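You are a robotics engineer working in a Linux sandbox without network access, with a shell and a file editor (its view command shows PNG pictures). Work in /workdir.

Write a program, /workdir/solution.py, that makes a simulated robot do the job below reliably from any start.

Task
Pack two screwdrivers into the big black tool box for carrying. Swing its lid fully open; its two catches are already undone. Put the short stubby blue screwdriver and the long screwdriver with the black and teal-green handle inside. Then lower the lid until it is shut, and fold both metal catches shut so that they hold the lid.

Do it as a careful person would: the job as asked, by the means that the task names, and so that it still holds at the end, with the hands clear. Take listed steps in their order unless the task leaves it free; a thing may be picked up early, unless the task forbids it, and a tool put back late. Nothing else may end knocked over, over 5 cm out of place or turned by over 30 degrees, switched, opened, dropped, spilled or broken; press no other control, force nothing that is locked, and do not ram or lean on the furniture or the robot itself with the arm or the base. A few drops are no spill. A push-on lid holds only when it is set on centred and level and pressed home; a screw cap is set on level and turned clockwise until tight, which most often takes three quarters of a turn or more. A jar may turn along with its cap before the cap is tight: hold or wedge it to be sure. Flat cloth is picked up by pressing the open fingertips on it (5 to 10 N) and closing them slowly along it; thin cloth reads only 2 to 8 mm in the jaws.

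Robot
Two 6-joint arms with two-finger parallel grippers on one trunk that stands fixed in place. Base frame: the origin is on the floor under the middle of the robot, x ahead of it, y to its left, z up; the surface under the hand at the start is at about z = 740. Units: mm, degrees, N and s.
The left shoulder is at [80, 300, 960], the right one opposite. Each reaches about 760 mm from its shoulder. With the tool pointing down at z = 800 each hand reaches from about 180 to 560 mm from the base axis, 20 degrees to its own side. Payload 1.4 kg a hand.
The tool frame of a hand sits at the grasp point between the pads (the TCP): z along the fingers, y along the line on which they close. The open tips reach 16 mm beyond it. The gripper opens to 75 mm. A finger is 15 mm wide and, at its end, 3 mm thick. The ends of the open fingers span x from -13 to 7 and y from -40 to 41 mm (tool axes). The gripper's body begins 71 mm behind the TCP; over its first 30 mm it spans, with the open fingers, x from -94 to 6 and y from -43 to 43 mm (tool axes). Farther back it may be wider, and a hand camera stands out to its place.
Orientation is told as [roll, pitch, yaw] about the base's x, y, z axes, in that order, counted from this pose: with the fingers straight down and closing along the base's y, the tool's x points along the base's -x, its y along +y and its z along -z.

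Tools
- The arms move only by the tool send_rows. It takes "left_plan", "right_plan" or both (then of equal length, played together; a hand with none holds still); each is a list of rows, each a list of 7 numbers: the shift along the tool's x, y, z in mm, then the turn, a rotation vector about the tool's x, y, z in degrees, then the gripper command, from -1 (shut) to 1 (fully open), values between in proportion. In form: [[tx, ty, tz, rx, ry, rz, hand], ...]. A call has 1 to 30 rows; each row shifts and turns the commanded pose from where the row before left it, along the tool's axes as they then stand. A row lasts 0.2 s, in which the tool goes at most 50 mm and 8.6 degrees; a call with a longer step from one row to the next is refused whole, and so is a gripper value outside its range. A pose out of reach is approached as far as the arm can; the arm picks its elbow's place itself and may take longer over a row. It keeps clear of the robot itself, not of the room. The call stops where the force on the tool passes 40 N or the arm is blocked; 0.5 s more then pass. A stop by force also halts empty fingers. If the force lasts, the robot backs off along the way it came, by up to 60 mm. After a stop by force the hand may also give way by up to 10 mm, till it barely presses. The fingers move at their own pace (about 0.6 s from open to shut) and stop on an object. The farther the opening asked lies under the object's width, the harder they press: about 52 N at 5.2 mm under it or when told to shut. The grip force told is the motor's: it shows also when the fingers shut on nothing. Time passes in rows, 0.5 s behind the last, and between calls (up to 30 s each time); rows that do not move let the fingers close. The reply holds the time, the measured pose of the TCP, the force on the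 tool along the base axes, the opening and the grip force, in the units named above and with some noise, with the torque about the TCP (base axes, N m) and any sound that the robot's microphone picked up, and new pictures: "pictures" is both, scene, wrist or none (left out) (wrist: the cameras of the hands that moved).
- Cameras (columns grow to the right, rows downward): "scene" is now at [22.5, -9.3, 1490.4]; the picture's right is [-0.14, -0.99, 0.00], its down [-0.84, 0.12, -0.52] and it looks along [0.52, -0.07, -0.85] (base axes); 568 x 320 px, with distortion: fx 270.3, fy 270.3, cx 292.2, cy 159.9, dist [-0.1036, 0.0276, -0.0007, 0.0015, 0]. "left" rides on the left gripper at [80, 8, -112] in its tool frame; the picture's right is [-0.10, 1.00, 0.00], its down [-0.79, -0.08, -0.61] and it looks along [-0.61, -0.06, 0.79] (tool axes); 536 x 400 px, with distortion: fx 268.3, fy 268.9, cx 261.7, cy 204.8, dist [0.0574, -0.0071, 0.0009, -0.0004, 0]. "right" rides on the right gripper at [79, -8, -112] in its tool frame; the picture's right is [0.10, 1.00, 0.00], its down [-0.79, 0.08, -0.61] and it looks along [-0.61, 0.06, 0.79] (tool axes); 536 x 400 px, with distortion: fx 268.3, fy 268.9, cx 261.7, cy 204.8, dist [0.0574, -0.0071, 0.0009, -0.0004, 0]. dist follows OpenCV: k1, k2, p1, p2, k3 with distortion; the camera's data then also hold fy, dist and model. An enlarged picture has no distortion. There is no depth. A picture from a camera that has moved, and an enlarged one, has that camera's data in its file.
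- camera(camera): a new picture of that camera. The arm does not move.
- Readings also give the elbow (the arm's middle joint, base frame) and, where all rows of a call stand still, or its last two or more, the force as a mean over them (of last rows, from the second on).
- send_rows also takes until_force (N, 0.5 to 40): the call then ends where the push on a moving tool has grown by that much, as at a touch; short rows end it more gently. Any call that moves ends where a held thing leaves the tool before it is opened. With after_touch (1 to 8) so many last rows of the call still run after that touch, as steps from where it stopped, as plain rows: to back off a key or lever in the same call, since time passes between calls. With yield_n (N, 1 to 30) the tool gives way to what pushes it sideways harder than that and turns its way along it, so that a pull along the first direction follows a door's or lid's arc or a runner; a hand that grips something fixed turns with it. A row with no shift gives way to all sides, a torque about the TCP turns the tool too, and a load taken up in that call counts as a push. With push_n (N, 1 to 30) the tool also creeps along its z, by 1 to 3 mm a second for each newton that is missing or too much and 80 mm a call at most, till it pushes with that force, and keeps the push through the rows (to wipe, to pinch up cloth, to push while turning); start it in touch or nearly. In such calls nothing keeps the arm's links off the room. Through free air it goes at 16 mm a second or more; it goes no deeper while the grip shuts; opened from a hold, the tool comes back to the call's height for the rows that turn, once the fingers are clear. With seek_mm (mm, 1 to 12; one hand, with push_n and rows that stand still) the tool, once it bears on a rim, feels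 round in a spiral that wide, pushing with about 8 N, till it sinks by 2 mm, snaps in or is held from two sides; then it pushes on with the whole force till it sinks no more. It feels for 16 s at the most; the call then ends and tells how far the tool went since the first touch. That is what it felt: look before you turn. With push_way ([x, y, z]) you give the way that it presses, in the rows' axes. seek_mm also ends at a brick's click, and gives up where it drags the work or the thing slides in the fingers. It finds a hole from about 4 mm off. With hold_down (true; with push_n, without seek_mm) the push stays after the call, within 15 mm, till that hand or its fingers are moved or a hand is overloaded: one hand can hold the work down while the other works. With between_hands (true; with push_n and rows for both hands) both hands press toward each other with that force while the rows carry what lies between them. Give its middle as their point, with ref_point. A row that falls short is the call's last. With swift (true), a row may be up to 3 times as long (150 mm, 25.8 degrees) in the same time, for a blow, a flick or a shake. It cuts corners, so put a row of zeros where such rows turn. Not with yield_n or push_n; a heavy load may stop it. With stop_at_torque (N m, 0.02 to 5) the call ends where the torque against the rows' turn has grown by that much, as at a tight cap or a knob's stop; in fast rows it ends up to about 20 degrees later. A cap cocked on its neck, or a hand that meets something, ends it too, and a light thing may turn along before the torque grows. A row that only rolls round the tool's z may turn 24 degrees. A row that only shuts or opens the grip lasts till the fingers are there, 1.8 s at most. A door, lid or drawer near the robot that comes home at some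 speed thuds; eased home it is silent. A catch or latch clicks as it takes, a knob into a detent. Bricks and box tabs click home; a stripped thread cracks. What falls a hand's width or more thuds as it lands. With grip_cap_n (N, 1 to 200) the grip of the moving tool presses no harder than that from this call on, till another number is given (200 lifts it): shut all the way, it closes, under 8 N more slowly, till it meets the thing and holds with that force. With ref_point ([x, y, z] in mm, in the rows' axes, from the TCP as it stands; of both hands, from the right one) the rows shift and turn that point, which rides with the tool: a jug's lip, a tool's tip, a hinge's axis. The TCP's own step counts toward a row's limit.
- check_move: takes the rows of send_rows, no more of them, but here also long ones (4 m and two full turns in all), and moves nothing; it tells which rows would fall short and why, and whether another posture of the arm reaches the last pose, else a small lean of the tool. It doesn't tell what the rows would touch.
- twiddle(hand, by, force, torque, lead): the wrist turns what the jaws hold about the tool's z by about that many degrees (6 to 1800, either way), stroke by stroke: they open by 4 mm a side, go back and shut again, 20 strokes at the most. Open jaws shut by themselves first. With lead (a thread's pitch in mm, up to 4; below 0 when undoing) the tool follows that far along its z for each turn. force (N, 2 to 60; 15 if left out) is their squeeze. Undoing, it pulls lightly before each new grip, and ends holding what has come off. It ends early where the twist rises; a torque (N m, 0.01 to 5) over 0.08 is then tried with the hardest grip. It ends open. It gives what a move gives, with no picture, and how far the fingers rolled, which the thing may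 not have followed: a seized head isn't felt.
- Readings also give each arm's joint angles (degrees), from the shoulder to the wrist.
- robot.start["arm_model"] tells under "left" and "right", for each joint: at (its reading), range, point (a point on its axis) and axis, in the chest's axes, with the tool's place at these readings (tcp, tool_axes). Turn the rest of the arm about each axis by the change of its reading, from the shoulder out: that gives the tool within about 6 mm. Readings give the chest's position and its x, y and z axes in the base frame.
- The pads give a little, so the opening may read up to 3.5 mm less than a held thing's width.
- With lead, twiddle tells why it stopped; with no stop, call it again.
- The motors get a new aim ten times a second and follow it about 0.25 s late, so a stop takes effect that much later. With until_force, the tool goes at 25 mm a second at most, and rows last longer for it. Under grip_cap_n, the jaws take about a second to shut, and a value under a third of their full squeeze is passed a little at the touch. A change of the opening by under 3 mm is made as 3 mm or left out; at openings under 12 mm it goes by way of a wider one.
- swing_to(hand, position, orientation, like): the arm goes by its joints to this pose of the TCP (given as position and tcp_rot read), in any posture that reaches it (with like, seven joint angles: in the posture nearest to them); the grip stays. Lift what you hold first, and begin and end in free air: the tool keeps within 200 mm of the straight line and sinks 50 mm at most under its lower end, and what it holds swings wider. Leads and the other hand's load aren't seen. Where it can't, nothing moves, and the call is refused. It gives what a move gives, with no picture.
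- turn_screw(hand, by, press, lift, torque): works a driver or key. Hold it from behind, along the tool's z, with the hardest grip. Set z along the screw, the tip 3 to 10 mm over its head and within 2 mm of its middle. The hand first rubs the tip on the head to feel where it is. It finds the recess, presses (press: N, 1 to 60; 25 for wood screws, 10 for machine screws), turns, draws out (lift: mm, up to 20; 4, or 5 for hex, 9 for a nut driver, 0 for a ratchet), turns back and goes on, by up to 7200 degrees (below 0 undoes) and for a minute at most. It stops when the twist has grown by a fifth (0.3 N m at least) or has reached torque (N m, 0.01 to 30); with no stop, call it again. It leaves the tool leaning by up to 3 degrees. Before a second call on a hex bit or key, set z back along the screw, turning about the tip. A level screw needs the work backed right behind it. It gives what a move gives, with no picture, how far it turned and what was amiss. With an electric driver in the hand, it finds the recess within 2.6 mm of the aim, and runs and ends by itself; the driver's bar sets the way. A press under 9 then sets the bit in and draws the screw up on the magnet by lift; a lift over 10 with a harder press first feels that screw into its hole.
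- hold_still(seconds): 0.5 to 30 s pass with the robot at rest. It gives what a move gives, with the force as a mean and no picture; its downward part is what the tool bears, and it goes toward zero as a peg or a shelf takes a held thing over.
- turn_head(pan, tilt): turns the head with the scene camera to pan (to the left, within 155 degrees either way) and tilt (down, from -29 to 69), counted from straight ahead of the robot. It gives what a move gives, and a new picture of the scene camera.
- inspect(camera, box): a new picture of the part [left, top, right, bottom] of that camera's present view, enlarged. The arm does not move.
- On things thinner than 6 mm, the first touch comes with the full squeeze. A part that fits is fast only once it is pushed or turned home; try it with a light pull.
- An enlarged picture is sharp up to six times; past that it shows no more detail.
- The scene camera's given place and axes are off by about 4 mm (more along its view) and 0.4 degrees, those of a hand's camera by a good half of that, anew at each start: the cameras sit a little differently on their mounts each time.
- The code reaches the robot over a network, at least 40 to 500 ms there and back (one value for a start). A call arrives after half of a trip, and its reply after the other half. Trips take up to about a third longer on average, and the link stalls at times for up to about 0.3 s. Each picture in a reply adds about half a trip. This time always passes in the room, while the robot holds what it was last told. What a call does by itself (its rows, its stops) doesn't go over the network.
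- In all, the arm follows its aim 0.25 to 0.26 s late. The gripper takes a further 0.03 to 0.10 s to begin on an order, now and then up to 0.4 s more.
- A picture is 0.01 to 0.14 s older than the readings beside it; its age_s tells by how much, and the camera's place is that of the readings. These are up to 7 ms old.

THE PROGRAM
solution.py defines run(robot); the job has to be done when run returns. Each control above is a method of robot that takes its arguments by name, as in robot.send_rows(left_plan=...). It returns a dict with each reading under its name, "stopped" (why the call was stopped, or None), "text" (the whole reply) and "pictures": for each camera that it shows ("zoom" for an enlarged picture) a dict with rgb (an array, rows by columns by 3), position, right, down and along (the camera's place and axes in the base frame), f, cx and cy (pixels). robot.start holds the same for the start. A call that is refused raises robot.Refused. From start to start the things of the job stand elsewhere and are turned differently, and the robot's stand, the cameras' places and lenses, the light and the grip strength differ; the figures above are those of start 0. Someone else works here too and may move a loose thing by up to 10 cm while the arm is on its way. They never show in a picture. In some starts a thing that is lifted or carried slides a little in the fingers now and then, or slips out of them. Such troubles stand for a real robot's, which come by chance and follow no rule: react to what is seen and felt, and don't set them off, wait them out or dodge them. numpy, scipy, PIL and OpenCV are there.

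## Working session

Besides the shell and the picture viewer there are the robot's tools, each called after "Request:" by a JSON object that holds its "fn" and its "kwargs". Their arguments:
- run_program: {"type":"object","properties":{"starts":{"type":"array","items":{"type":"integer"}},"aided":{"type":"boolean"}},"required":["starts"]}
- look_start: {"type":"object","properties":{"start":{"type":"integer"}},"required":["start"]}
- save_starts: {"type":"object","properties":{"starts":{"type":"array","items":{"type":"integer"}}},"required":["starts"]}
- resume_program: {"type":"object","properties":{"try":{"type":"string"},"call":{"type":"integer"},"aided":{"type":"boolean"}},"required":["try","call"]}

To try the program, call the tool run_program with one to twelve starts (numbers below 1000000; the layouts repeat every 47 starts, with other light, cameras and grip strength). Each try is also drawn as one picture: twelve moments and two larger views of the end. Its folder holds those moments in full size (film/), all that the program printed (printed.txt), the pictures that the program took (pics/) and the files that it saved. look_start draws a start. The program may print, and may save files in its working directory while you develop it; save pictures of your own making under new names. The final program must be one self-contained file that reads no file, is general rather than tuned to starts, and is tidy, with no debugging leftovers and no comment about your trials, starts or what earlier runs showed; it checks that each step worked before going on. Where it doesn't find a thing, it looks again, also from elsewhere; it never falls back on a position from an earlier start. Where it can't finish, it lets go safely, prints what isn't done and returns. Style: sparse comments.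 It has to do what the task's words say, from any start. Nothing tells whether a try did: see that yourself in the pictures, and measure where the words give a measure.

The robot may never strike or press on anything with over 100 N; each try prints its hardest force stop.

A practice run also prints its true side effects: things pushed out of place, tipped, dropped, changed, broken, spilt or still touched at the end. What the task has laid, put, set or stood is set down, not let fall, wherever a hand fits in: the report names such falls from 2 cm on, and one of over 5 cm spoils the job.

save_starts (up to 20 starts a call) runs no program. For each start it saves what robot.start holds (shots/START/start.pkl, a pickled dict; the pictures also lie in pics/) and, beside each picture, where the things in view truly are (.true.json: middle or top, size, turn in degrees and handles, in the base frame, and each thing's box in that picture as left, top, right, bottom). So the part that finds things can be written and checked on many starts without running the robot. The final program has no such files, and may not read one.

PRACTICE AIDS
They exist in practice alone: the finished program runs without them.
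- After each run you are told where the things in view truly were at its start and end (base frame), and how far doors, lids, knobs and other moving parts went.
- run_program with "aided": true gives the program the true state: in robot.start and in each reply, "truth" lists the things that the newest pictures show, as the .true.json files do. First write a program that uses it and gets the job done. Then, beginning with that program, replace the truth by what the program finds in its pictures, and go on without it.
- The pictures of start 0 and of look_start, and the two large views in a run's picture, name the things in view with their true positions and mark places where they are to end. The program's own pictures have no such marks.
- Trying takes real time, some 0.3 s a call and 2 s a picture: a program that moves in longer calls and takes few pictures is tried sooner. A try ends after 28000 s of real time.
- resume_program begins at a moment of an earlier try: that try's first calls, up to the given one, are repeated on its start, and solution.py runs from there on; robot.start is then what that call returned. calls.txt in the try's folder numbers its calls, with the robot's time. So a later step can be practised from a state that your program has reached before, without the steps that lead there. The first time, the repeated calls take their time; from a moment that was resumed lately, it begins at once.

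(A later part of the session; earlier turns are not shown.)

View /workdir/v/a.png

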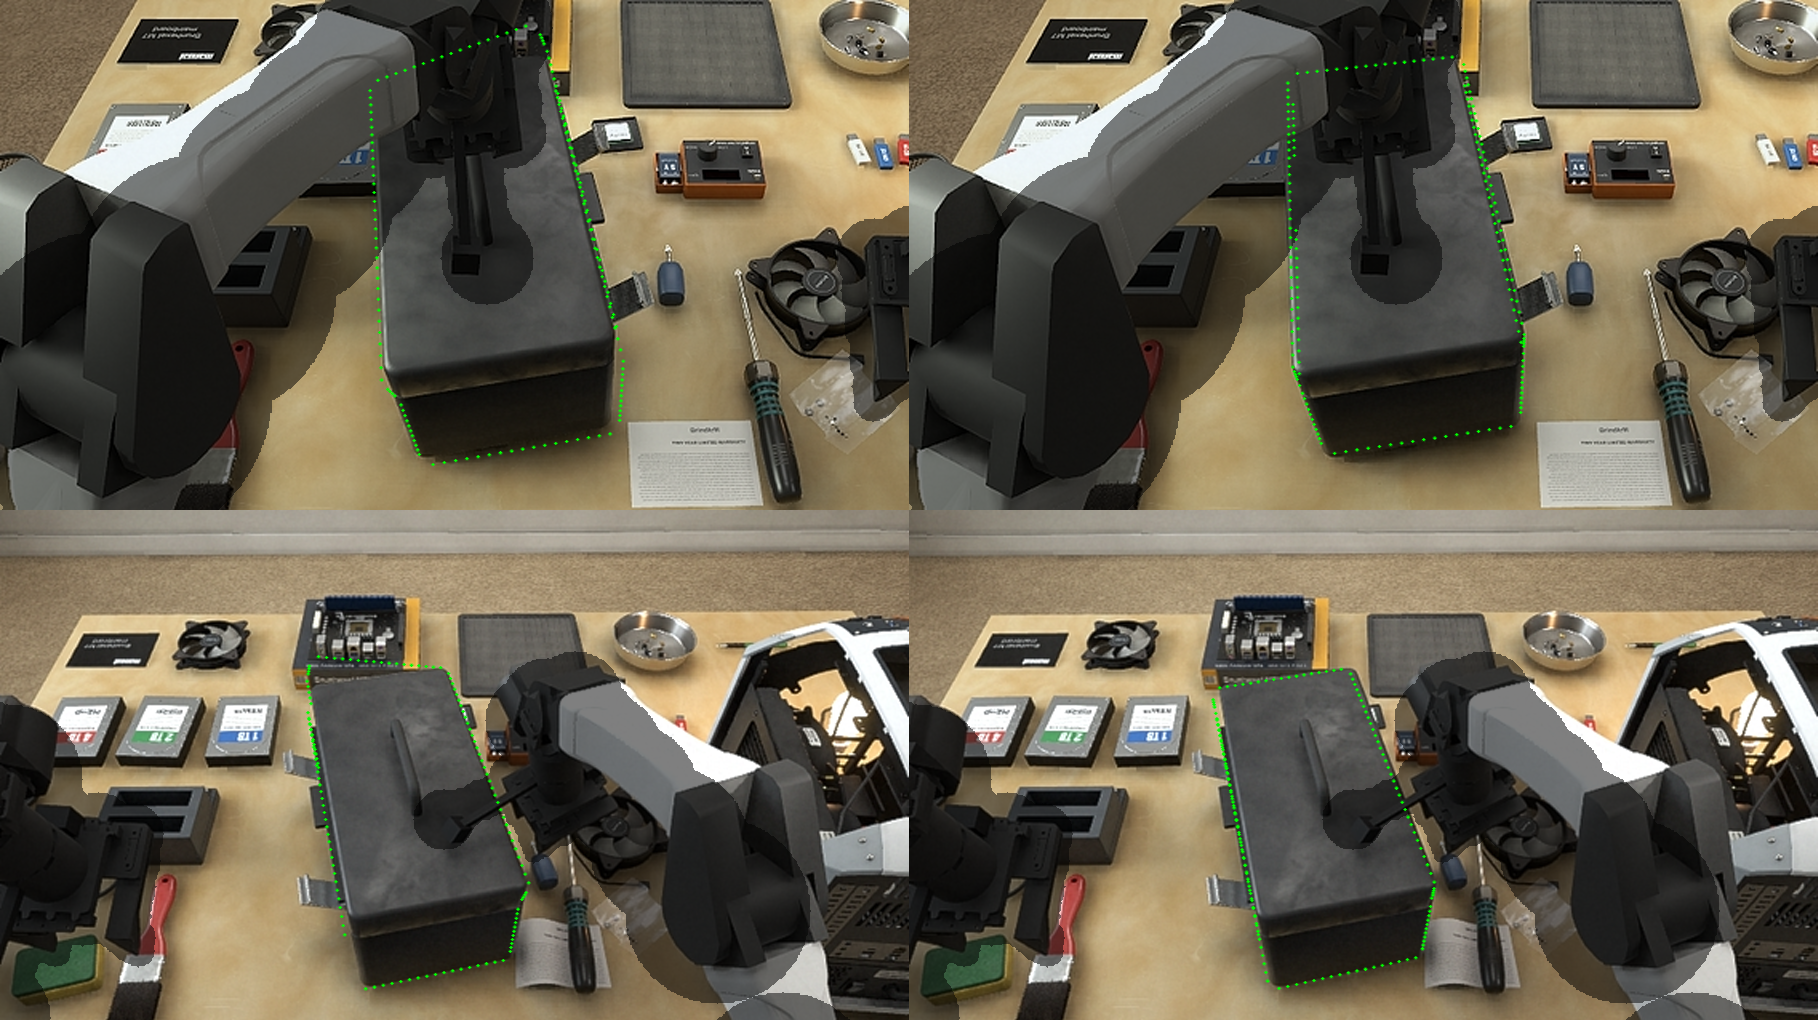

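```bash
cd /workdir; cat mk.sh; wc -l src/*.py devtrace.py deveyes.py; cat src/a_base.py src/b_model.py
```

```text
#!/bin/bash
cd /workdir; cat src/[a-d]*.py devtrace.py deveyes.py src/f_job.py "$@" > solution.py
   68 src/a_base.py
  245 src/b_model.py
  150 src/c_arm.py
  154 src/d_plan.py
  323 src/e_eyes.py
  373 src/f_job.py
   31 devtrace.py
   30 deveyes.py
 1374 total
"""Packs two screwdrivers into the tool box, shuts its lid and folds its catches."""
import re
from contextlib import suppress

import cv2
import numpy as np
from scipy import ndimage
from scipy.optimize import least_squares
from scipy.spatial.transform import Rotation

TABLE = 740.0
UP = np.array([0.0, 0.0, 1.0])
DOWN = np.diag([-1.0, 1.0, -1.0])


class Trouble(Exception):
    pass


def unit(v):
    v = np.asarray(v, float)
    return v / np.linalg.norm(v, axis=-1, keepdims=True)


def norm(v):
    return float(np.linalg.norm(v))


def turn(axis, degrees):
    t, cross = np.radians(degrees)[..., None, None], np.cross(np.eye(3), axis)
    return np.eye(3) + np.sin(t) * cross + (1 - np.cos(t)) * (cross @ cross)


def rotvec(R):
    return Rotation.from_matrix(R).as_rotvec(degrees=True)


def from_rotvec(v):
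    return Rotation.from_rotvec(v, degrees=True).as_matrix()


def heading(degrees):
    t = np.radians(degrees)
    return np.stack([np.cos(t), np.sin(t), np.zeros_like(t)], -1)


def posed(yaw, pitch, roll):
    """Frames whose x has this heading and climb, rolled about it."""
    return turn(UP, yaw) @ turn([0, -1, 0], pitch) @ turn([1, 0, 0], roll)


def straddle(yaw, tilt, lean):
    """Tool frames closing across a level line, tilted to point along it and leaned about it."""
    return posed(yaw, 0, lean) @ posed(0, tilt, 0) @ DOWN


def search(cost, *ranges, samples=3000, rounds=8):
    """The values within the ranges that cost least, and that cost. cost takes one array per range."""
    low, high = np.array(ranges, float).T
    rng = np.random.default_rng(0)
    values, best, least = low + (high - low) * rng.random((samples, len(low))), np.zeros((0, len(low))), []
    for k in range(rounds):
        least = np.r_[least, cost(*values.T)]
        order = np.argsort(least)[:30 - 3 * k]
        best, least = np.r_[best, values][order], least[order]
        values = best[rng.integers(len(best), size=400)]
        values = np.clip(values + rng.normal(size=values.shape) * (high - low) * 0.12 * 0.65 ** k, low, high)
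    return best[0], least[0]

# ---------------------------------------------------------------- shapes

class Block:
    """An oriented box-shaped obstacle."""

    def __init__(self, name, origin, axes, low, high):
        low, high = np.array(low, float), np.array(high, float)
        self.name, self.axes, self.half = name, axes, (high - low) / 2
        self.centre = origin + axes @ ((low + high) / 2)

    def distance(self, points):
        d = np.abs((points - self.centre) @ self.axes) - self.half
        out = np.maximum(d, 0)
        return np.sqrt(np.einsum("...i,...i", out, out)) + np.minimum(d.max(-1), 0)


class Box:
    """The tool box. Its coordinates: along it away from the robot, toward its catches, up."""
    HALF_LENGTH, HALF_WIDTH, RIM, TOP, FLOOR, WALL = 200.0, 100.0, 123.0, 160.0, 4.0, 4.0
    HINGE = np.array([0.0, -102.0, 124.0])
    BAR, BAR_HALF = 185.0, 65.0
    OPEN, LID_WEIGHT = 105.0, 5.3
    CATCHES, CATCH_HALF, CATCH_FACE, CATCH_OPEN = (-110.0, 110.0), 20.0, 113.0, 60.0
    CATCH_PIVOT = np.array([0.0, 101.0, 89.0])

    def __init__(self, x, y, yaw, side, lid=0.0):
        self.x, self.y, self.yaw, self.side, self.lid = x, y, yaw, side, lid
        self.origin = np.array([x, y, TABLE])
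        self.along = heading(yaw)
        self.front = side * heading(yaw + 90)
        self.axes = np.c_[self.along, self.front, UP]

    def with_lid(self, lid):
        return Box(self.x, self.y, self.yaw, self.side, lid)

    def shifted(self, shift):
        return Box(self.x + shift[0], self.y + shift[1], self.yaw, self.side, self.lid)

    def holds(self, point):
        return bool((np.abs(self.local(point))[:2] < [self.HALF_LENGTH, self.HALF_WIDTH]).all())

    def at(self, local):
        return self.origin + np.asarray(local, float) @ self.axes.T

    def local(self, points):
        return (np.asarray(points, float) - self.origin) @ self.axes

    def hinged(self, pivot, angle):
        R = turn([1, 0, 0], angle)
        return self.at(pivot - R @ pivot), self.axes @ R

    def on_lid(self, local, lid=None):
        origin, axes = self.hinged(self.HINGE, self.lid if lid is None else lid)
        return origin + np.asarray(local, float) @ axes.T

    def lifting_force(self, lid):
        """A force on the bar that bears the lid's weight and drags the box little."""
        around = np.radians(31 + lid)
        along = self.LID_WEIGHT * 0.86 * np.cos(np.radians(12 + lid))
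        out = 0.7 * along * np.sin(2 * around)
        c, s = np.cos(around), np.sin(around)
        return self.axes @ [0, out * c - along * s, out * s + along * c]

    def solids(self):
        a, b = self.HALF_LENGTH, self.HALF_WIDTH
        return [Block("lid", *self.hinged(self.HINGE, self.lid), [-a, -b, self.RIM], [a, b, self.TOP]),
                Block("body", self.origin, self.axes, [-a, -b, 0], [a, b, self.RIM])]

    def blocks(self, catches=(60.0, 60.0)):
        a, b, w, rim = self.HALF_LENGTH, self.HALF_WIDTH, self.WALL + 1, self.RIM
        body, lid = (self.origin, self.axes), self.hinged(self.HINGE, self.lid)
        parts = [self.solids()[0],
                 Block("bar", *lid, [-self.BAR_HALF - 7, -7, self.TOP], [self.BAR_HALF + 7, 7, self.BAR + 7]),
                 Block("lip", *lid, [-40, b, rim], [40, b + 18, rim + 10]),
                 Block("body", *body, [-a, b - w, 0], [a, b, rim]),
                 Block("body", *body, [-a, -b - 4, 0], [a, w - b, rim]),
                 Block("body", *body, [-a, -b, 0], [w - a, b, rim]),
                 Block("body", *body, [a - w, -b, 0], [a, b, rim])]
        for k, (u, angle) in enumerate(zip(self.CATCHES, catches)):
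            parts.append(Block(f"catch{k}", *self.hinged(self.CATCH_PIVOT, -angle),
                               [u - self.CATCH_HALF, 99, 86], [u + self.CATCH_HALF, 114, 146]))
        return parts


class Driver:
    """A screwdriver. Its outline is (place along it from the middle of its handle, radius)."""

    def __init__(self, origin, axes):
        self.origin, self.axes = np.asarray(origin, float), axes
        self.yaw = np.degrees(np.arctan2(axes[1, 0], axes[0, 0]))

    @classmethod
    def balls(cls, origin, axes):
        place, radius = np.array(cls.OUTLINE, float).T
        centres = origin[..., None, :] + place[:, None] * axes[..., None, :, 0]
        return np.concatenate([centres, np.broadcast_to(radius[:, None], centres.shape[:-1] + (1,))], -1)

    def shifted(self, shift):
        return type(self)(self.origin + shift, self.axes)

    def hold(self, p, R):
        """A hand's pose in this screwdriver's frame."""
        return self.axes.T @ (p - self.origin), self.axes.T @ R

    def footprint(self):
        """Points of the table under it, and where the fingertips come down beside it."""
        spots = [(place, side * radius) for place, radius in self.OUTLINE for side in (-1, 0, 1)]
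        spots += [(place, side * 26) for place in self.GRASPS for side in (-1, 1)]
        return (self.origin + np.array(spots) @ self.axes[:, :2].T) * [1, 1, 0] + TABLE * UP

    def block(self, half):
        return Block("driver", self.origin, self.axes, [self.ENDS[0], -half, -half], [self.ENDS[1], half, half])


class Stubby(Driver):
    NAME = "stubby screwdriver"
    ENDS, RADIUS = (-24.0, 24.0), 15.0
    OUTLINE = [(-11, 15), (0, 15), (11, 14), (35, 4), (53, 3)]
    PROFILE = [(-19, 14), (-12, 16), (8, 16), (19, 13)]
    BAND, SHAFT, HUE, LIKENESS = (-10.0, 16.0), (32.0, 54.0), (-0.11, 0.13), 0.55
    GRASPS, SKEW, PITCH, TURN = (0.0,), 28.0, (-30.0, 40.0), 60.0


class Long(Driver):
    NAME = "long screwdriver"
    ENDS, RADIUS = (-67.0, 78.0), 16.0
    OUTLINE = [(-53, 15), (-30, 16), (0, 16), (30, 14), (63, 17), (105, 4), (140, 4), (175, 4), (204, 3)]
    PROFILE = [(-62, 13), (-45, 16), (-10, 16), (25, 13), (45, 13), (62, 17), (73, 16)]
    BAND, SHAFT, HUE, LIKENESS = (22.0, 52.0), (95.0, 200.0), (-0.3, -0.03), 0.3
    GRASPS, SKEW, PITCH, TURN = (-36.0, 0.0), 4.0, (-5.0, 5.0), 40.0


def hand_balls(opening):
    """The hand as balls (x, y, z, radius) in the tool frame; the first 12 are the fingertips."""
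    tips = [(x, 2, z, 2) for x, z in [(4, 13), (-9, 13), (4, 0), (-14, 0)]] + [(2, 4, -13, 4), (-23, 4, -13, 4)]
    shanks = [(-1, 7, -28, 7), (-18, 7, -28, 7), (-35, 6, -28, 6), (-3, 10, -45, 10), (-25, 10, -45, 10),
              (-48, 10, -47, 10)] + [(x, 16, -68, 14) for x in (-7, -32, -57, -82)]
    fingers = [(x, s * (opening / 2 + y), z, r) for x, y, z, r in tips + shanks for s in (-1, 1)]
    body = [(x, y, -86, 16) for x in (-8, -32, -56, -80) for y in (-31, 0, 31)]
    motor = [(-44, 0, -115, 31), (-44, 0, -140, 31), (-82, 0, -110, 19)]
    camera = [(x, 0, -123, 12) for x in (0, 20, 40, 60)] + [(86, 0, -121, 24)]
    return np.array(fingers + body + motor + camera, float)


TIPS, FINGERS = 12, 32
TIP = np.array([-2.0, 0.0, 14.0])


class Kinematics:
    """Closed-form model of one arm; works on stacks of poses."""
    STIFFNESS = np.array([80.0, 80.0, 80.0, 10.0, 12.0, 12.0])
    FRICTION = np.array([0.2, 0.7, 0.5, 0.3, 0.4, 0.3])
    DROOP = 9.0 * UP  # the hand hangs this much lower than its motors tell

    def __init__(self, start, side):
        model = start["arm_model"][side]
        chest = np.array(start["chest position"])
        point, axis, at = np.array(model["point"]), np.array(model["axis"]), model["at"]
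        self.base = chest + [point[0][0], point[0][1], point[1][2]] - self.DROOP
        self.offset = norm(point[1][:2] - point[0][:2])
        self.upper, self.fore = norm(point[3] - point[1]), norm(point[4] - point[3])
        bend = np.degrees(np.arccos(unit(point[3] - point[1]) @ unit(point[4] - point[3])))
        self.straight = at[3] - bend
        wrist = point[6] + axis[6] * ((point[5] - point[6]) @ axis[6])
        self.link = norm(wrist - point[4])
        self.wrist = np.array(model["tool_axes"]) @ (wrist - model["tcp"])
        limits = np.array(model["range"], float)[[0, 1, 3, 4, 5, 6]]
        limits[0] = -90, 90
        limits[2, 0] = self.straight
        limits[4] -= limits[4].mean()
        self.low, self.high = limits.T

    def inverse(self, p, R):
        """Joint angles, and the room in degrees to the nearest limit (negative if out of reach)."""
        w = p + R @ self.wrist - self.base
        pan = np.degrees(np.arctan2(w[..., 1], w[..., 0]))
        M = turn(UP, -pan) @ R @ DOWN
        pitch = np.arctan2(M[..., 0, 2], M[..., 2, 2])
        yaw = -np.arcsin(np.clip(M[..., 1, 2], -1, 1))
        roll = -np.arctan2(M[..., 1, 0], M[..., 1, 1])
        r = np.hypot(w[..., 0], w[..., 1]) - self.offset + self.link * np.sin(pitch)
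        h = w[..., 2] + self.link * np.cos(pitch)
        c = (r * r + h * h - self.upper ** 2 - self.fore ** 2) / (2 * self.upper * self.fore)
        bend = np.arccos(np.clip(c, -1, 1))
        lift = np.arctan2(r, h) - np.arctan2(self.fore * np.sin(bend), self.upper + self.fore * np.cos(bend))
        lift, elbow = np.degrees(lift), np.degrees(bend) + self.straight
        q = np.stack([pan, lift, elbow, 180 + np.degrees(pitch) - lift - elbow,
                      np.degrees(yaw), np.degrees(roll)], -1)
        return q, self.room(q) - 200 * np.maximum(c - 1, 0)

    def room(self, q):
        room = np.minimum(q - self.low, self.high - q)
        room[..., 2] = np.minimum(room[..., 2], 0.01 * (q[..., 2] - self.straight) ** 2)
        room[..., 4] -= 18
        return room.min(-1)

    def forward(self, q):
        """The tool's place and axes, and balls (x, y, z, radius) that cover the links."""
        pan, lift, elbow, pitch, yaw, roll = np.moveaxis(np.asarray(q, float), -1, 0)
        out = heading(pan)

        def way(degrees):
            t = np.radians(degrees)[..., None]
            return out * np.sin(t) + UP * np.cos(t)

        total = lift + elbow + pitch
        shoulder = self.base + self.offset * out
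        joint3 = shoulder + self.upper * way(lift)
        joint4 = joint3 + self.fore * way(lift + elbow - self.straight)
        wrist = joint4 + self.link * way(total)
        R = turn(UP, pan) @ turn([0, 1, 0], total - 180) @ turn([1, 0, 0], yaw) @ DOWN @ turn(UP, roll)
        back, lateral = way(total - 90), heading(pan + 90)
        links = [(wrist, 36), (wrist + 40 * back, 36), (wrist - 25 * back, 30), ((wrist + joint4) / 2, 40),
                 (joint4 + 15 * lateral, 34), (joint4 - 15 * lateral, 34), ((shoulder + joint3) / 2, 45)]
        links += [(joint4 + t * (joint3 - joint4), 38 + 14 * t) for t in (0.15, 0.3, 0.5, 0.75, 1)]
        balls = np.stack([np.concatenate([c, np.full(c.shape[:-1] + (1,), r)], -1) for c, r in links], -2)
        return wrist - R @ self.wrist, R, balls

    def give(self, q, point, force):
        """How far the soft joints yield, standing at q, when a tool point presses with this force."""
        p, R, _ = self.forward(q[..., None, :] + np.r_[np.zeros((1, 6)), 0.01 * np.eye(6)])
        places = (p + R @ point) / 1000
        torque = ((places[..., 1:, :] - places[..., :1, :]) * force[..., None, :]).sum(-1) / np.radians(0.01)
        return np.degrees(torque / self.STIFFNESS)

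    def command(self, q):
        return self.forward(np.clip(q, self.low + [1, 1, 10, 1, 1, 1], self.high - 1))[:2]

    def balls(self, q, shape):
        p, R, links = self.forward(q)
        centres = p[..., None, :] + shape[:, :3] @ np.swapaxes(R, -1, -2)
        radii = np.broadcast_to(shape[:, 3:], centres.shape[:-1] + (1,))
        return np.concatenate([np.concatenate([centres, radii], -1), links], -2)


def gaps(balls, blocks, spare=None):
    """Least distance of the balls to the blocks; spare names blocks that the first so many may touch."""
    least = np.full(balls.shape[:-2], 1e3)
    for block in blocks:
        part = balls[..., (spare or {}).get(block.name, 0):, :]
        if part.shape[-2]:
            least = np.minimum(least, (block.distance(part[..., :3]) - part[..., 3]).min(-1))
    return least
```

```bash
cd /workdir; cat src/c_arm.py src/d_plan.py
```

```text
# ---------------------------------------------------------------- motion

LEVER = np.radians([550, 550, 400, 280, 220, 130])


def joint_line(a, b, step):
    return np.linspace(a, b, 2 + int(norm((b - a) * LEVER) / step))


def find_path(kin, start, goal, free):
    """A path through joint space from two trees grown toward each other, then shortened."""
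    def clear(a, b):
        return free(joint_line(a, b, 12)).all()

    if clear(start, goal):
        return [start, goal]
    rng = np.random.default_rng(0)
    trees = [[[start]], [[goal]]]

    def grow(tree, toward, most):
        branch = min(tree, key=lambda path: norm((path[-1] - toward) * LEVER))
        line = joint_line(branch[-1], toward, 12)[1:]
        good = np.append(free(line[:most]), False).argmin()
        if good:
            tree.append(branch + [line[good - 1]])
        return good, good == len(line)

    for k in range(1500):
        mine, other = trees[k % 2], trees[1 - k % 2]
        sample = start + rng.random() * (goal - start) + rng.normal(size=6) * [12, 25, 30, 30, 20, 30]
        if grow(mine, np.clip(sample, kin.low, kin.high), 12)[0] and grow(other, mine[-1][-1], None)[1]:
            path = trees[0][-1] + trees[1][-1][::-1]
            break
    else:
        return None
    for _ in range(2):
        points = np.concatenate([joint_line(a, b, 40) for a, b in zip(path, path[1:])])
        path, i = [points[0]], 0
        while i < len(points) - 1:
            i = next((j for j in range(len(points) - 1, i + 1, -1) if clear(points[i], points[j])), i + 1)
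            path.append(points[i])
        path = path[::-1]
    return path


class Arm:
    def __init__(self, robot, side):
        self.robot, self.side = robot, side
        self.kin = Kinematics(robot.start, side)
        self.opening, self.load, self.clicks = 75.0, np.zeros((0, 4)), 0
        self.read(robot.start)
        self.aim = self.home = self.p, self.R

    def read(self, reply):
        self.reply = reply
        self.p = np.array(reply[self.side + "_position"], float) - self.kin.DROOP
        self.R = Rotation.from_euler("xyz", reply[self.side + "_tcp_rot"], degrees=True).as_matrix() @ DOWN
        self.width = reply[self.side + "_grip_width"]
        self.q = self.kin.inverse(self.p, self.R)[0]

    def shape(self):
        return np.concatenate([hand_balls(self.width), self.load])

    def rows(self, poses, openings, step, spin):
        """Rows that take the command through the poses, each with the pose that it leads to."""
        rows, (p, R) = [], self.aim
        for (p1, R1), opening in zip(poses, openings):
            shift, twist = p1 - p, rotvec(R.T @ R1)
            n = max(1, int(np.ceil(max(norm(shift) / step, norm(twist) / spin))))
            for _ in range(n):
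                row = [*map(float, R.T @ shift / n), *map(float, twist / n), float(opening / 37.5 - 1)]
                p, R = p + shift / n, R @ from_rotvec(twist / n)
                rows.append((row, (p, R)))
        return rows

    def send(self, rows, **options):
        """Sends the rows and notes where they leave the command. Tells whether all of them ran."""
        reply = self.robot.send_rows(**{self.side + "_plan": [row for row, _ in rows]}, pictures="none", **options)
        self.read(reply)
        self.clicks += "click" in reply["text"]
        short = re.search(r"out of reach.*?row (\d+)", reply["text"])
        if reply["stopped"]:
            self.aim = self.p, self.R
        elif short:
            done = min(int(short.group(1)) - 1, len(rows))
            self.aim = rows[done - 1][1] if done else self.aim
        else:
            self.aim = rows[-1][1]
        trace(self, rows[-1][1])  # DEV
        return not (reply["stopped"] or short)

    def play(self, poses, step=30.0, spin=6.0, openings=None, **options):
        openings = openings or [self.opening] * len(poses)
        rows, self.opening = self.rows(poses, openings, step, spin), openings[-1]
        return all(self.send(rows[i:i + 30], **options) for i in range(0, len(rows), 30))

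    def set_opening(self, opening, **options):
        self.play([self.aim] * 5, openings=[opening] * 5, **options)

    def follow(self, q, step, spin, forces=np.zeros(3)):
        """Goes through joint angles, each commanded a little beyond to make up for friction and load."""
        lead = self.kin.FRICTION * np.tanh((q - np.r_[[self.q], [self.q], q][:-2]) / 0.2)
        lead += self.kin.give(q, np.zeros(3), np.array(forces))
        poses = list(zip(*self.kin.command(q + lead)))
        if not self.play(poses + poses[-1:], step, spin):
            raise Trouble(f"the {self.side} arm was stopped on its way")

    def glide(self, poses, **options):
        """Goes through the poses, about one a row."""
        self.follow(self.kin.inverse(*map(np.array, zip(*poses)))[0], 30.0, 6.0, **options)

    def line(self, p, R=None, step=12.0):
        twist = np.zeros(3) if R is None else rotvec(R @ self.R.T)
        n = 1 + int(max(norm(p - self.p) / step, norm(twist) / 4))
        self.glide([(self.p + (p - self.p) * t, from_rotvec(twist * t) @ self.R) for t in np.arange(1, n + 1) / n])

    def settle(self, p, R, within=4.0, tries=2):
        """Pushes the command on until the soft joints rest at the pose."""
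        goal, friction = self.kin.inverse(p, R)[0], self.kin.FRICTION
        for _ in range(tries):
            if norm(p - self.p) < within and norm(rotvec(R @ self.R.T)) < within:
                break
            miss, lead = goal - self.q, self.kin.inverse(*self.aim)[0] - self.q
            way = np.sign(miss)
            lead = np.where(np.abs(miss) > 0.12, way * np.clip(lead * way, friction, 3 * friction), lead)
            self.play([self.kin.command(goal + lead)] * 2)

    def travel(self, p, R, blocks, margin=22.0):
        goal, room = self.kin.inverse(p, R)
        if room < -2:
            raise Trouble(f"the {self.side} arm does not reach")
        start, shape = np.clip(self.q, self.kin.low + 0.5, self.kin.high - 0.5), self.shape()
        ends = np.array([start, goal])
        end_room = self.kin.room(ends) - 0.5
        end_gaps = [gaps(self.kin.balls(ends, shape), [block]) - 1 for block in blocks]

        def free(q):
            away = np.linalg.norm((q[:, None] - ends) * LEVER, axis=-1)
            balls = self.kin.balls(q, shape)
            good = self.kin.room(q) > np.minimum(6, (end_room + 0.02 * away).min(1))
            for block, end_gap in zip(blocks, end_gaps):
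                good &= gaps(balls, [block]) > np.minimum(margin, (end_gap + 0.05 * away).min(1))
            return good

        path = find_path(self.kin, start, goal, free)
        if path is None:
            raise Trouble(f"no clear way for the {self.side} arm")
        q = np.concatenate([np.r_[joint_line(a, b, 30)[1:], [b]] for a, b in zip(path, path[1:])])
        self.follow(q, 40.0, 7.0)


# ---------------------------------------------------------------- choosing poses

def slab(height):
    return Block("table", np.zeros(3), np.eye(3), [150, -1000, 0], [1300, 1000, TABLE + height])


def shortfall(gap, want=20.0):
    return np.maximum(want - gap, 0) ** 2 / want


def strain(kin, poses, opening, blocks, spare=None):
    """A cost that grows as stacks of poses near the joints' limits or come close to the blocks."""
    solved = [kin.inverse(p, R) for p, R in poses]
    room = np.min([room for _, room in solved], 0)
    cost = shortfall(room, 10) + 10 * np.maximum(2 - room, 0) + 500.0 * (room < -5)
    near = room >= -5
    balls = kin.balls(np.array([q[near] for q, _ in solved]), hand_balls(opening))
    for name in sorted({block.name for block in blocks}):
        cost[near] += shortfall(gaps(balls, [block for block in blocks if block.name == name], spare).min(0))
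    return cost


def lowest(R, balls):
    return (R[..., 2, :] @ balls[:, :3].T - balls[:, 3]).min(-1)


class BarGrip:
    """How a hand holds the lid's carrying bar all along the lid's swing."""
    OPENING, HOVER = 44.0, 55.0

    def __init__(self, kin, box, fixed):
        def cost(*values):
            place, _, first, last = self.values = values
            total = 0.015 * np.abs(place) + 0.004 * first ** 2 + 0.004 * (last - box.OPEN) ** 2
            for lid in (0.0, 25.0, 50.0, 75.0, box.OPEN):
                p, R, hover = self.pose(box, lid)
                at_rest = lid in (0, box.OPEN)
                total = total + strain(kin, [(p, R), (hover, R)][:1 + at_rest], self.OPENING if at_rest else 14,
                                       box.with_lid(lid).blocks() + fixed + [slab(55)],
                                       {"bar": FINGERS, "lid": FINGERS})
            return total

        self.values, self.cost = search(cost, (-46, 30), (10, 58), (-20, 42), (45, 115), samples=1000, rounds=6)

    def pose(self, box, lid):
        place, tilt, first, last = self.values
        p = box.on_lid(np.stack(np.broadcast_arrays(place, 0.0, box.BAR - 2), -1), lid)
        lean = box.side * (first + (last - first) * lid / box.OPEN)
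        return p, straddle(box.yaw, tilt, lean), p - self.HOVER * straddle(box.yaw, 25, lean)[..., 2]


class Pick:
    """How a hand takes a lying screwdriver, and from where it comes."""
    OPENING, HOVER, TILTS = 54.0, 65.0, (18, 28, 37, 45)
    CRAMPED, HOPELESS = 22.0, 150.0

    def __init__(self, kin, driver, tilt, grasp, blocks):
        self.tilt, self.grasp = tilt, grasp
        self.back = 180.0 * (np.cos(np.radians(driver.yaw - 15)) < -0.2)

        def cost(*values):
            skew, lean, _ = self.values = values
            p, R, hover = self.pose(driver)
            return 0.008 * skew ** 2 + 0.015 * lean ** 2 + strain(
                kin, [(p, R), (hover, R)], self.OPENING, blocks + [slab(18)], {"table": FINGERS})

        self.values, self.cost = search(cost, (-driver.SKEW, driver.SKEW), (-25, 25), (0, 2), samples=400, rounds=4)

    def pose(self, driver):
        skew, lean, steep = self.values
        R = straddle(driver.yaw + self.back + skew, self.tilt, lean)
        rise = 2 - driver.RADIUS - lowest(R, hand_balls(30)[:TIPS])
        p = driver.origin + self.grasp * driver.axes[:, 0] + np.multiply.outer(rise, UP)
        return p, R, p + self.HOVER * unit(np.multiply.outer(steep, UP) - R[..., 2])


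class Put:
    """How a held screwdriver is laid on the box's floor. hold is the hand's pose in its frame."""
    OPENING = 42.0

    def __init__(self, kin, box, kind, hold, blocks):
        self.kind, self.hold = kind, hold
        back = 180.0 * (hold[1][0, 0] > 0)

        def cost(*values):
            self.values = values
            p, R, hover, (origin, axes) = self.pose(box)
            poses = [(p + t * (hover - p), R) for t in (0, 0.3, 0.65, 1)]
            load = np.array([kind.balls(origin + q - p, axes) for q, _ in poses])
            fall = origin[:, 2] - (TABLE + box.FLOOR + kind.RADIUS)
            outside = np.maximum(np.abs(box.local(origin)[:, :2]) - [180, 80], 0).sum(1)
            return (strain(kin, poses, self.OPENING, blocks + [slab(-4)], {"table": FINGERS}) + 0.03 * fall ** 2
                    + shortfall(gaps(load, blocks).min(0)) + 0.001 * values[2] ** 2 + 20 * outside)

        self.values, self.cost = search(cost, (back - kind.TURN, back + kind.TURN), kind.PITCH, (-45, 45),
                                        (-175, 50), (-70, 70), (0, 70), samples=5000)

    def pose(self, box):
        yaw, pitch, roll, along, across, retreat = self.values
        axes = posed(box.yaw + yaw, pitch, roll)
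        offset, R = axes @ self.hold[0], axes @ self.hold[1]
        low = np.minimum(lowest(axes, self.kind.balls(np.zeros(3), np.eye(3))),
                         offset[..., 2] + lowest(R, hand_balls(30)[:TIPS]))
        origin = box.at(np.stack([along, across, box.FLOOR - low], -1))
        hover = origin + offset + (box.RIM + 22) * UP - np.multiply.outer(retreat, box.along)
        return origin + offset, R, hover, (origin, axes)


class Pinch:
    """How a hand folds a catch up with shut fingers, then squeezes it home against the lid's top."""
    OPENING, CLEAR = 75.0, 15.0
    EASY, STRAINED = 2.0, 14.0
    EFFORTS = [(65, 134), (85, 139), (110, 139), (135, 139)]  # lead of the command, last height of the tip
    FOLD = [(176, 90), (142, 84), (129, 98), (120, 111), (114, 119), (140, 150)]

    def __init__(self, kin, box, k, blocks):
        self.k = k
        spare = {"lid": FINGERS, "body": TIPS, f"catch{k}": FINGERS}

        def cost(*values):
            slope, tilt, skew, shift = self.values = values
            p, R, hover = self.pose(box)
            fold = [(place, R) for place in self.fold(box)[::2]]
            return (strain(kin, [(p, R), (hover, R)], self.OPENING, blocks, spare)
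                    + 0.5 * strain(kin, fold, 0, blocks, spare)
                    + 0.01 * (slope - 38) ** 2 + 0.001 * tilt ** 2 + 0.015 * skew ** 2 + 0.03 * shift ** 2)

        self.values, self.cost = search(cost, (28, 48), (-20, 58), (-22, 22), (-12, 6), samples=1000, rounds=6)

    def axes(self, box):
        slope, tilt, skew, _ = self.values
        return posed(box.yaw, 0, -box.side * slope) @ straddle(skew, tilt, 0)

    def tips(self, box, opening):
        """The fingertips' corners that meet the lid and the catch, in the tool frame."""
        return [np.array([7.0, way * box.side * opening / 2, 16.0]) for way in (-1, 1)]

    def pose(self, box):
        R = self.axes(box)
        on_lid, on_catch = (R @ tip @ box.axes for tip in self.tips(box, self.OPENING))
        p = box.at(np.stack([Box.CATCHES[self.k] + self.values[3] - on_catch[..., 0],
                             Box.CATCH_FACE + self.CLEAR - on_catch[..., 1], Box.TOP - on_lid[..., 2]], -1))
        return p, R, p + 32 * UP + 16 * box.front

    def fold(self, box):
        tip = self.axes(box) @ self.tips(box, 0)[0]
        along = Box.CATCHES[self.k] + self.values[3]
        return [box.at(np.stack(np.broadcast_arrays(along, *point), -1)) - tip for point in self.FOLD]

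    def opening_at(self, box, height):
        """The opening at which the outer fingertip has slid up the catch to this height."""
        return (Box.TOP - height) / abs(self.axes(box)[2, 1])
```

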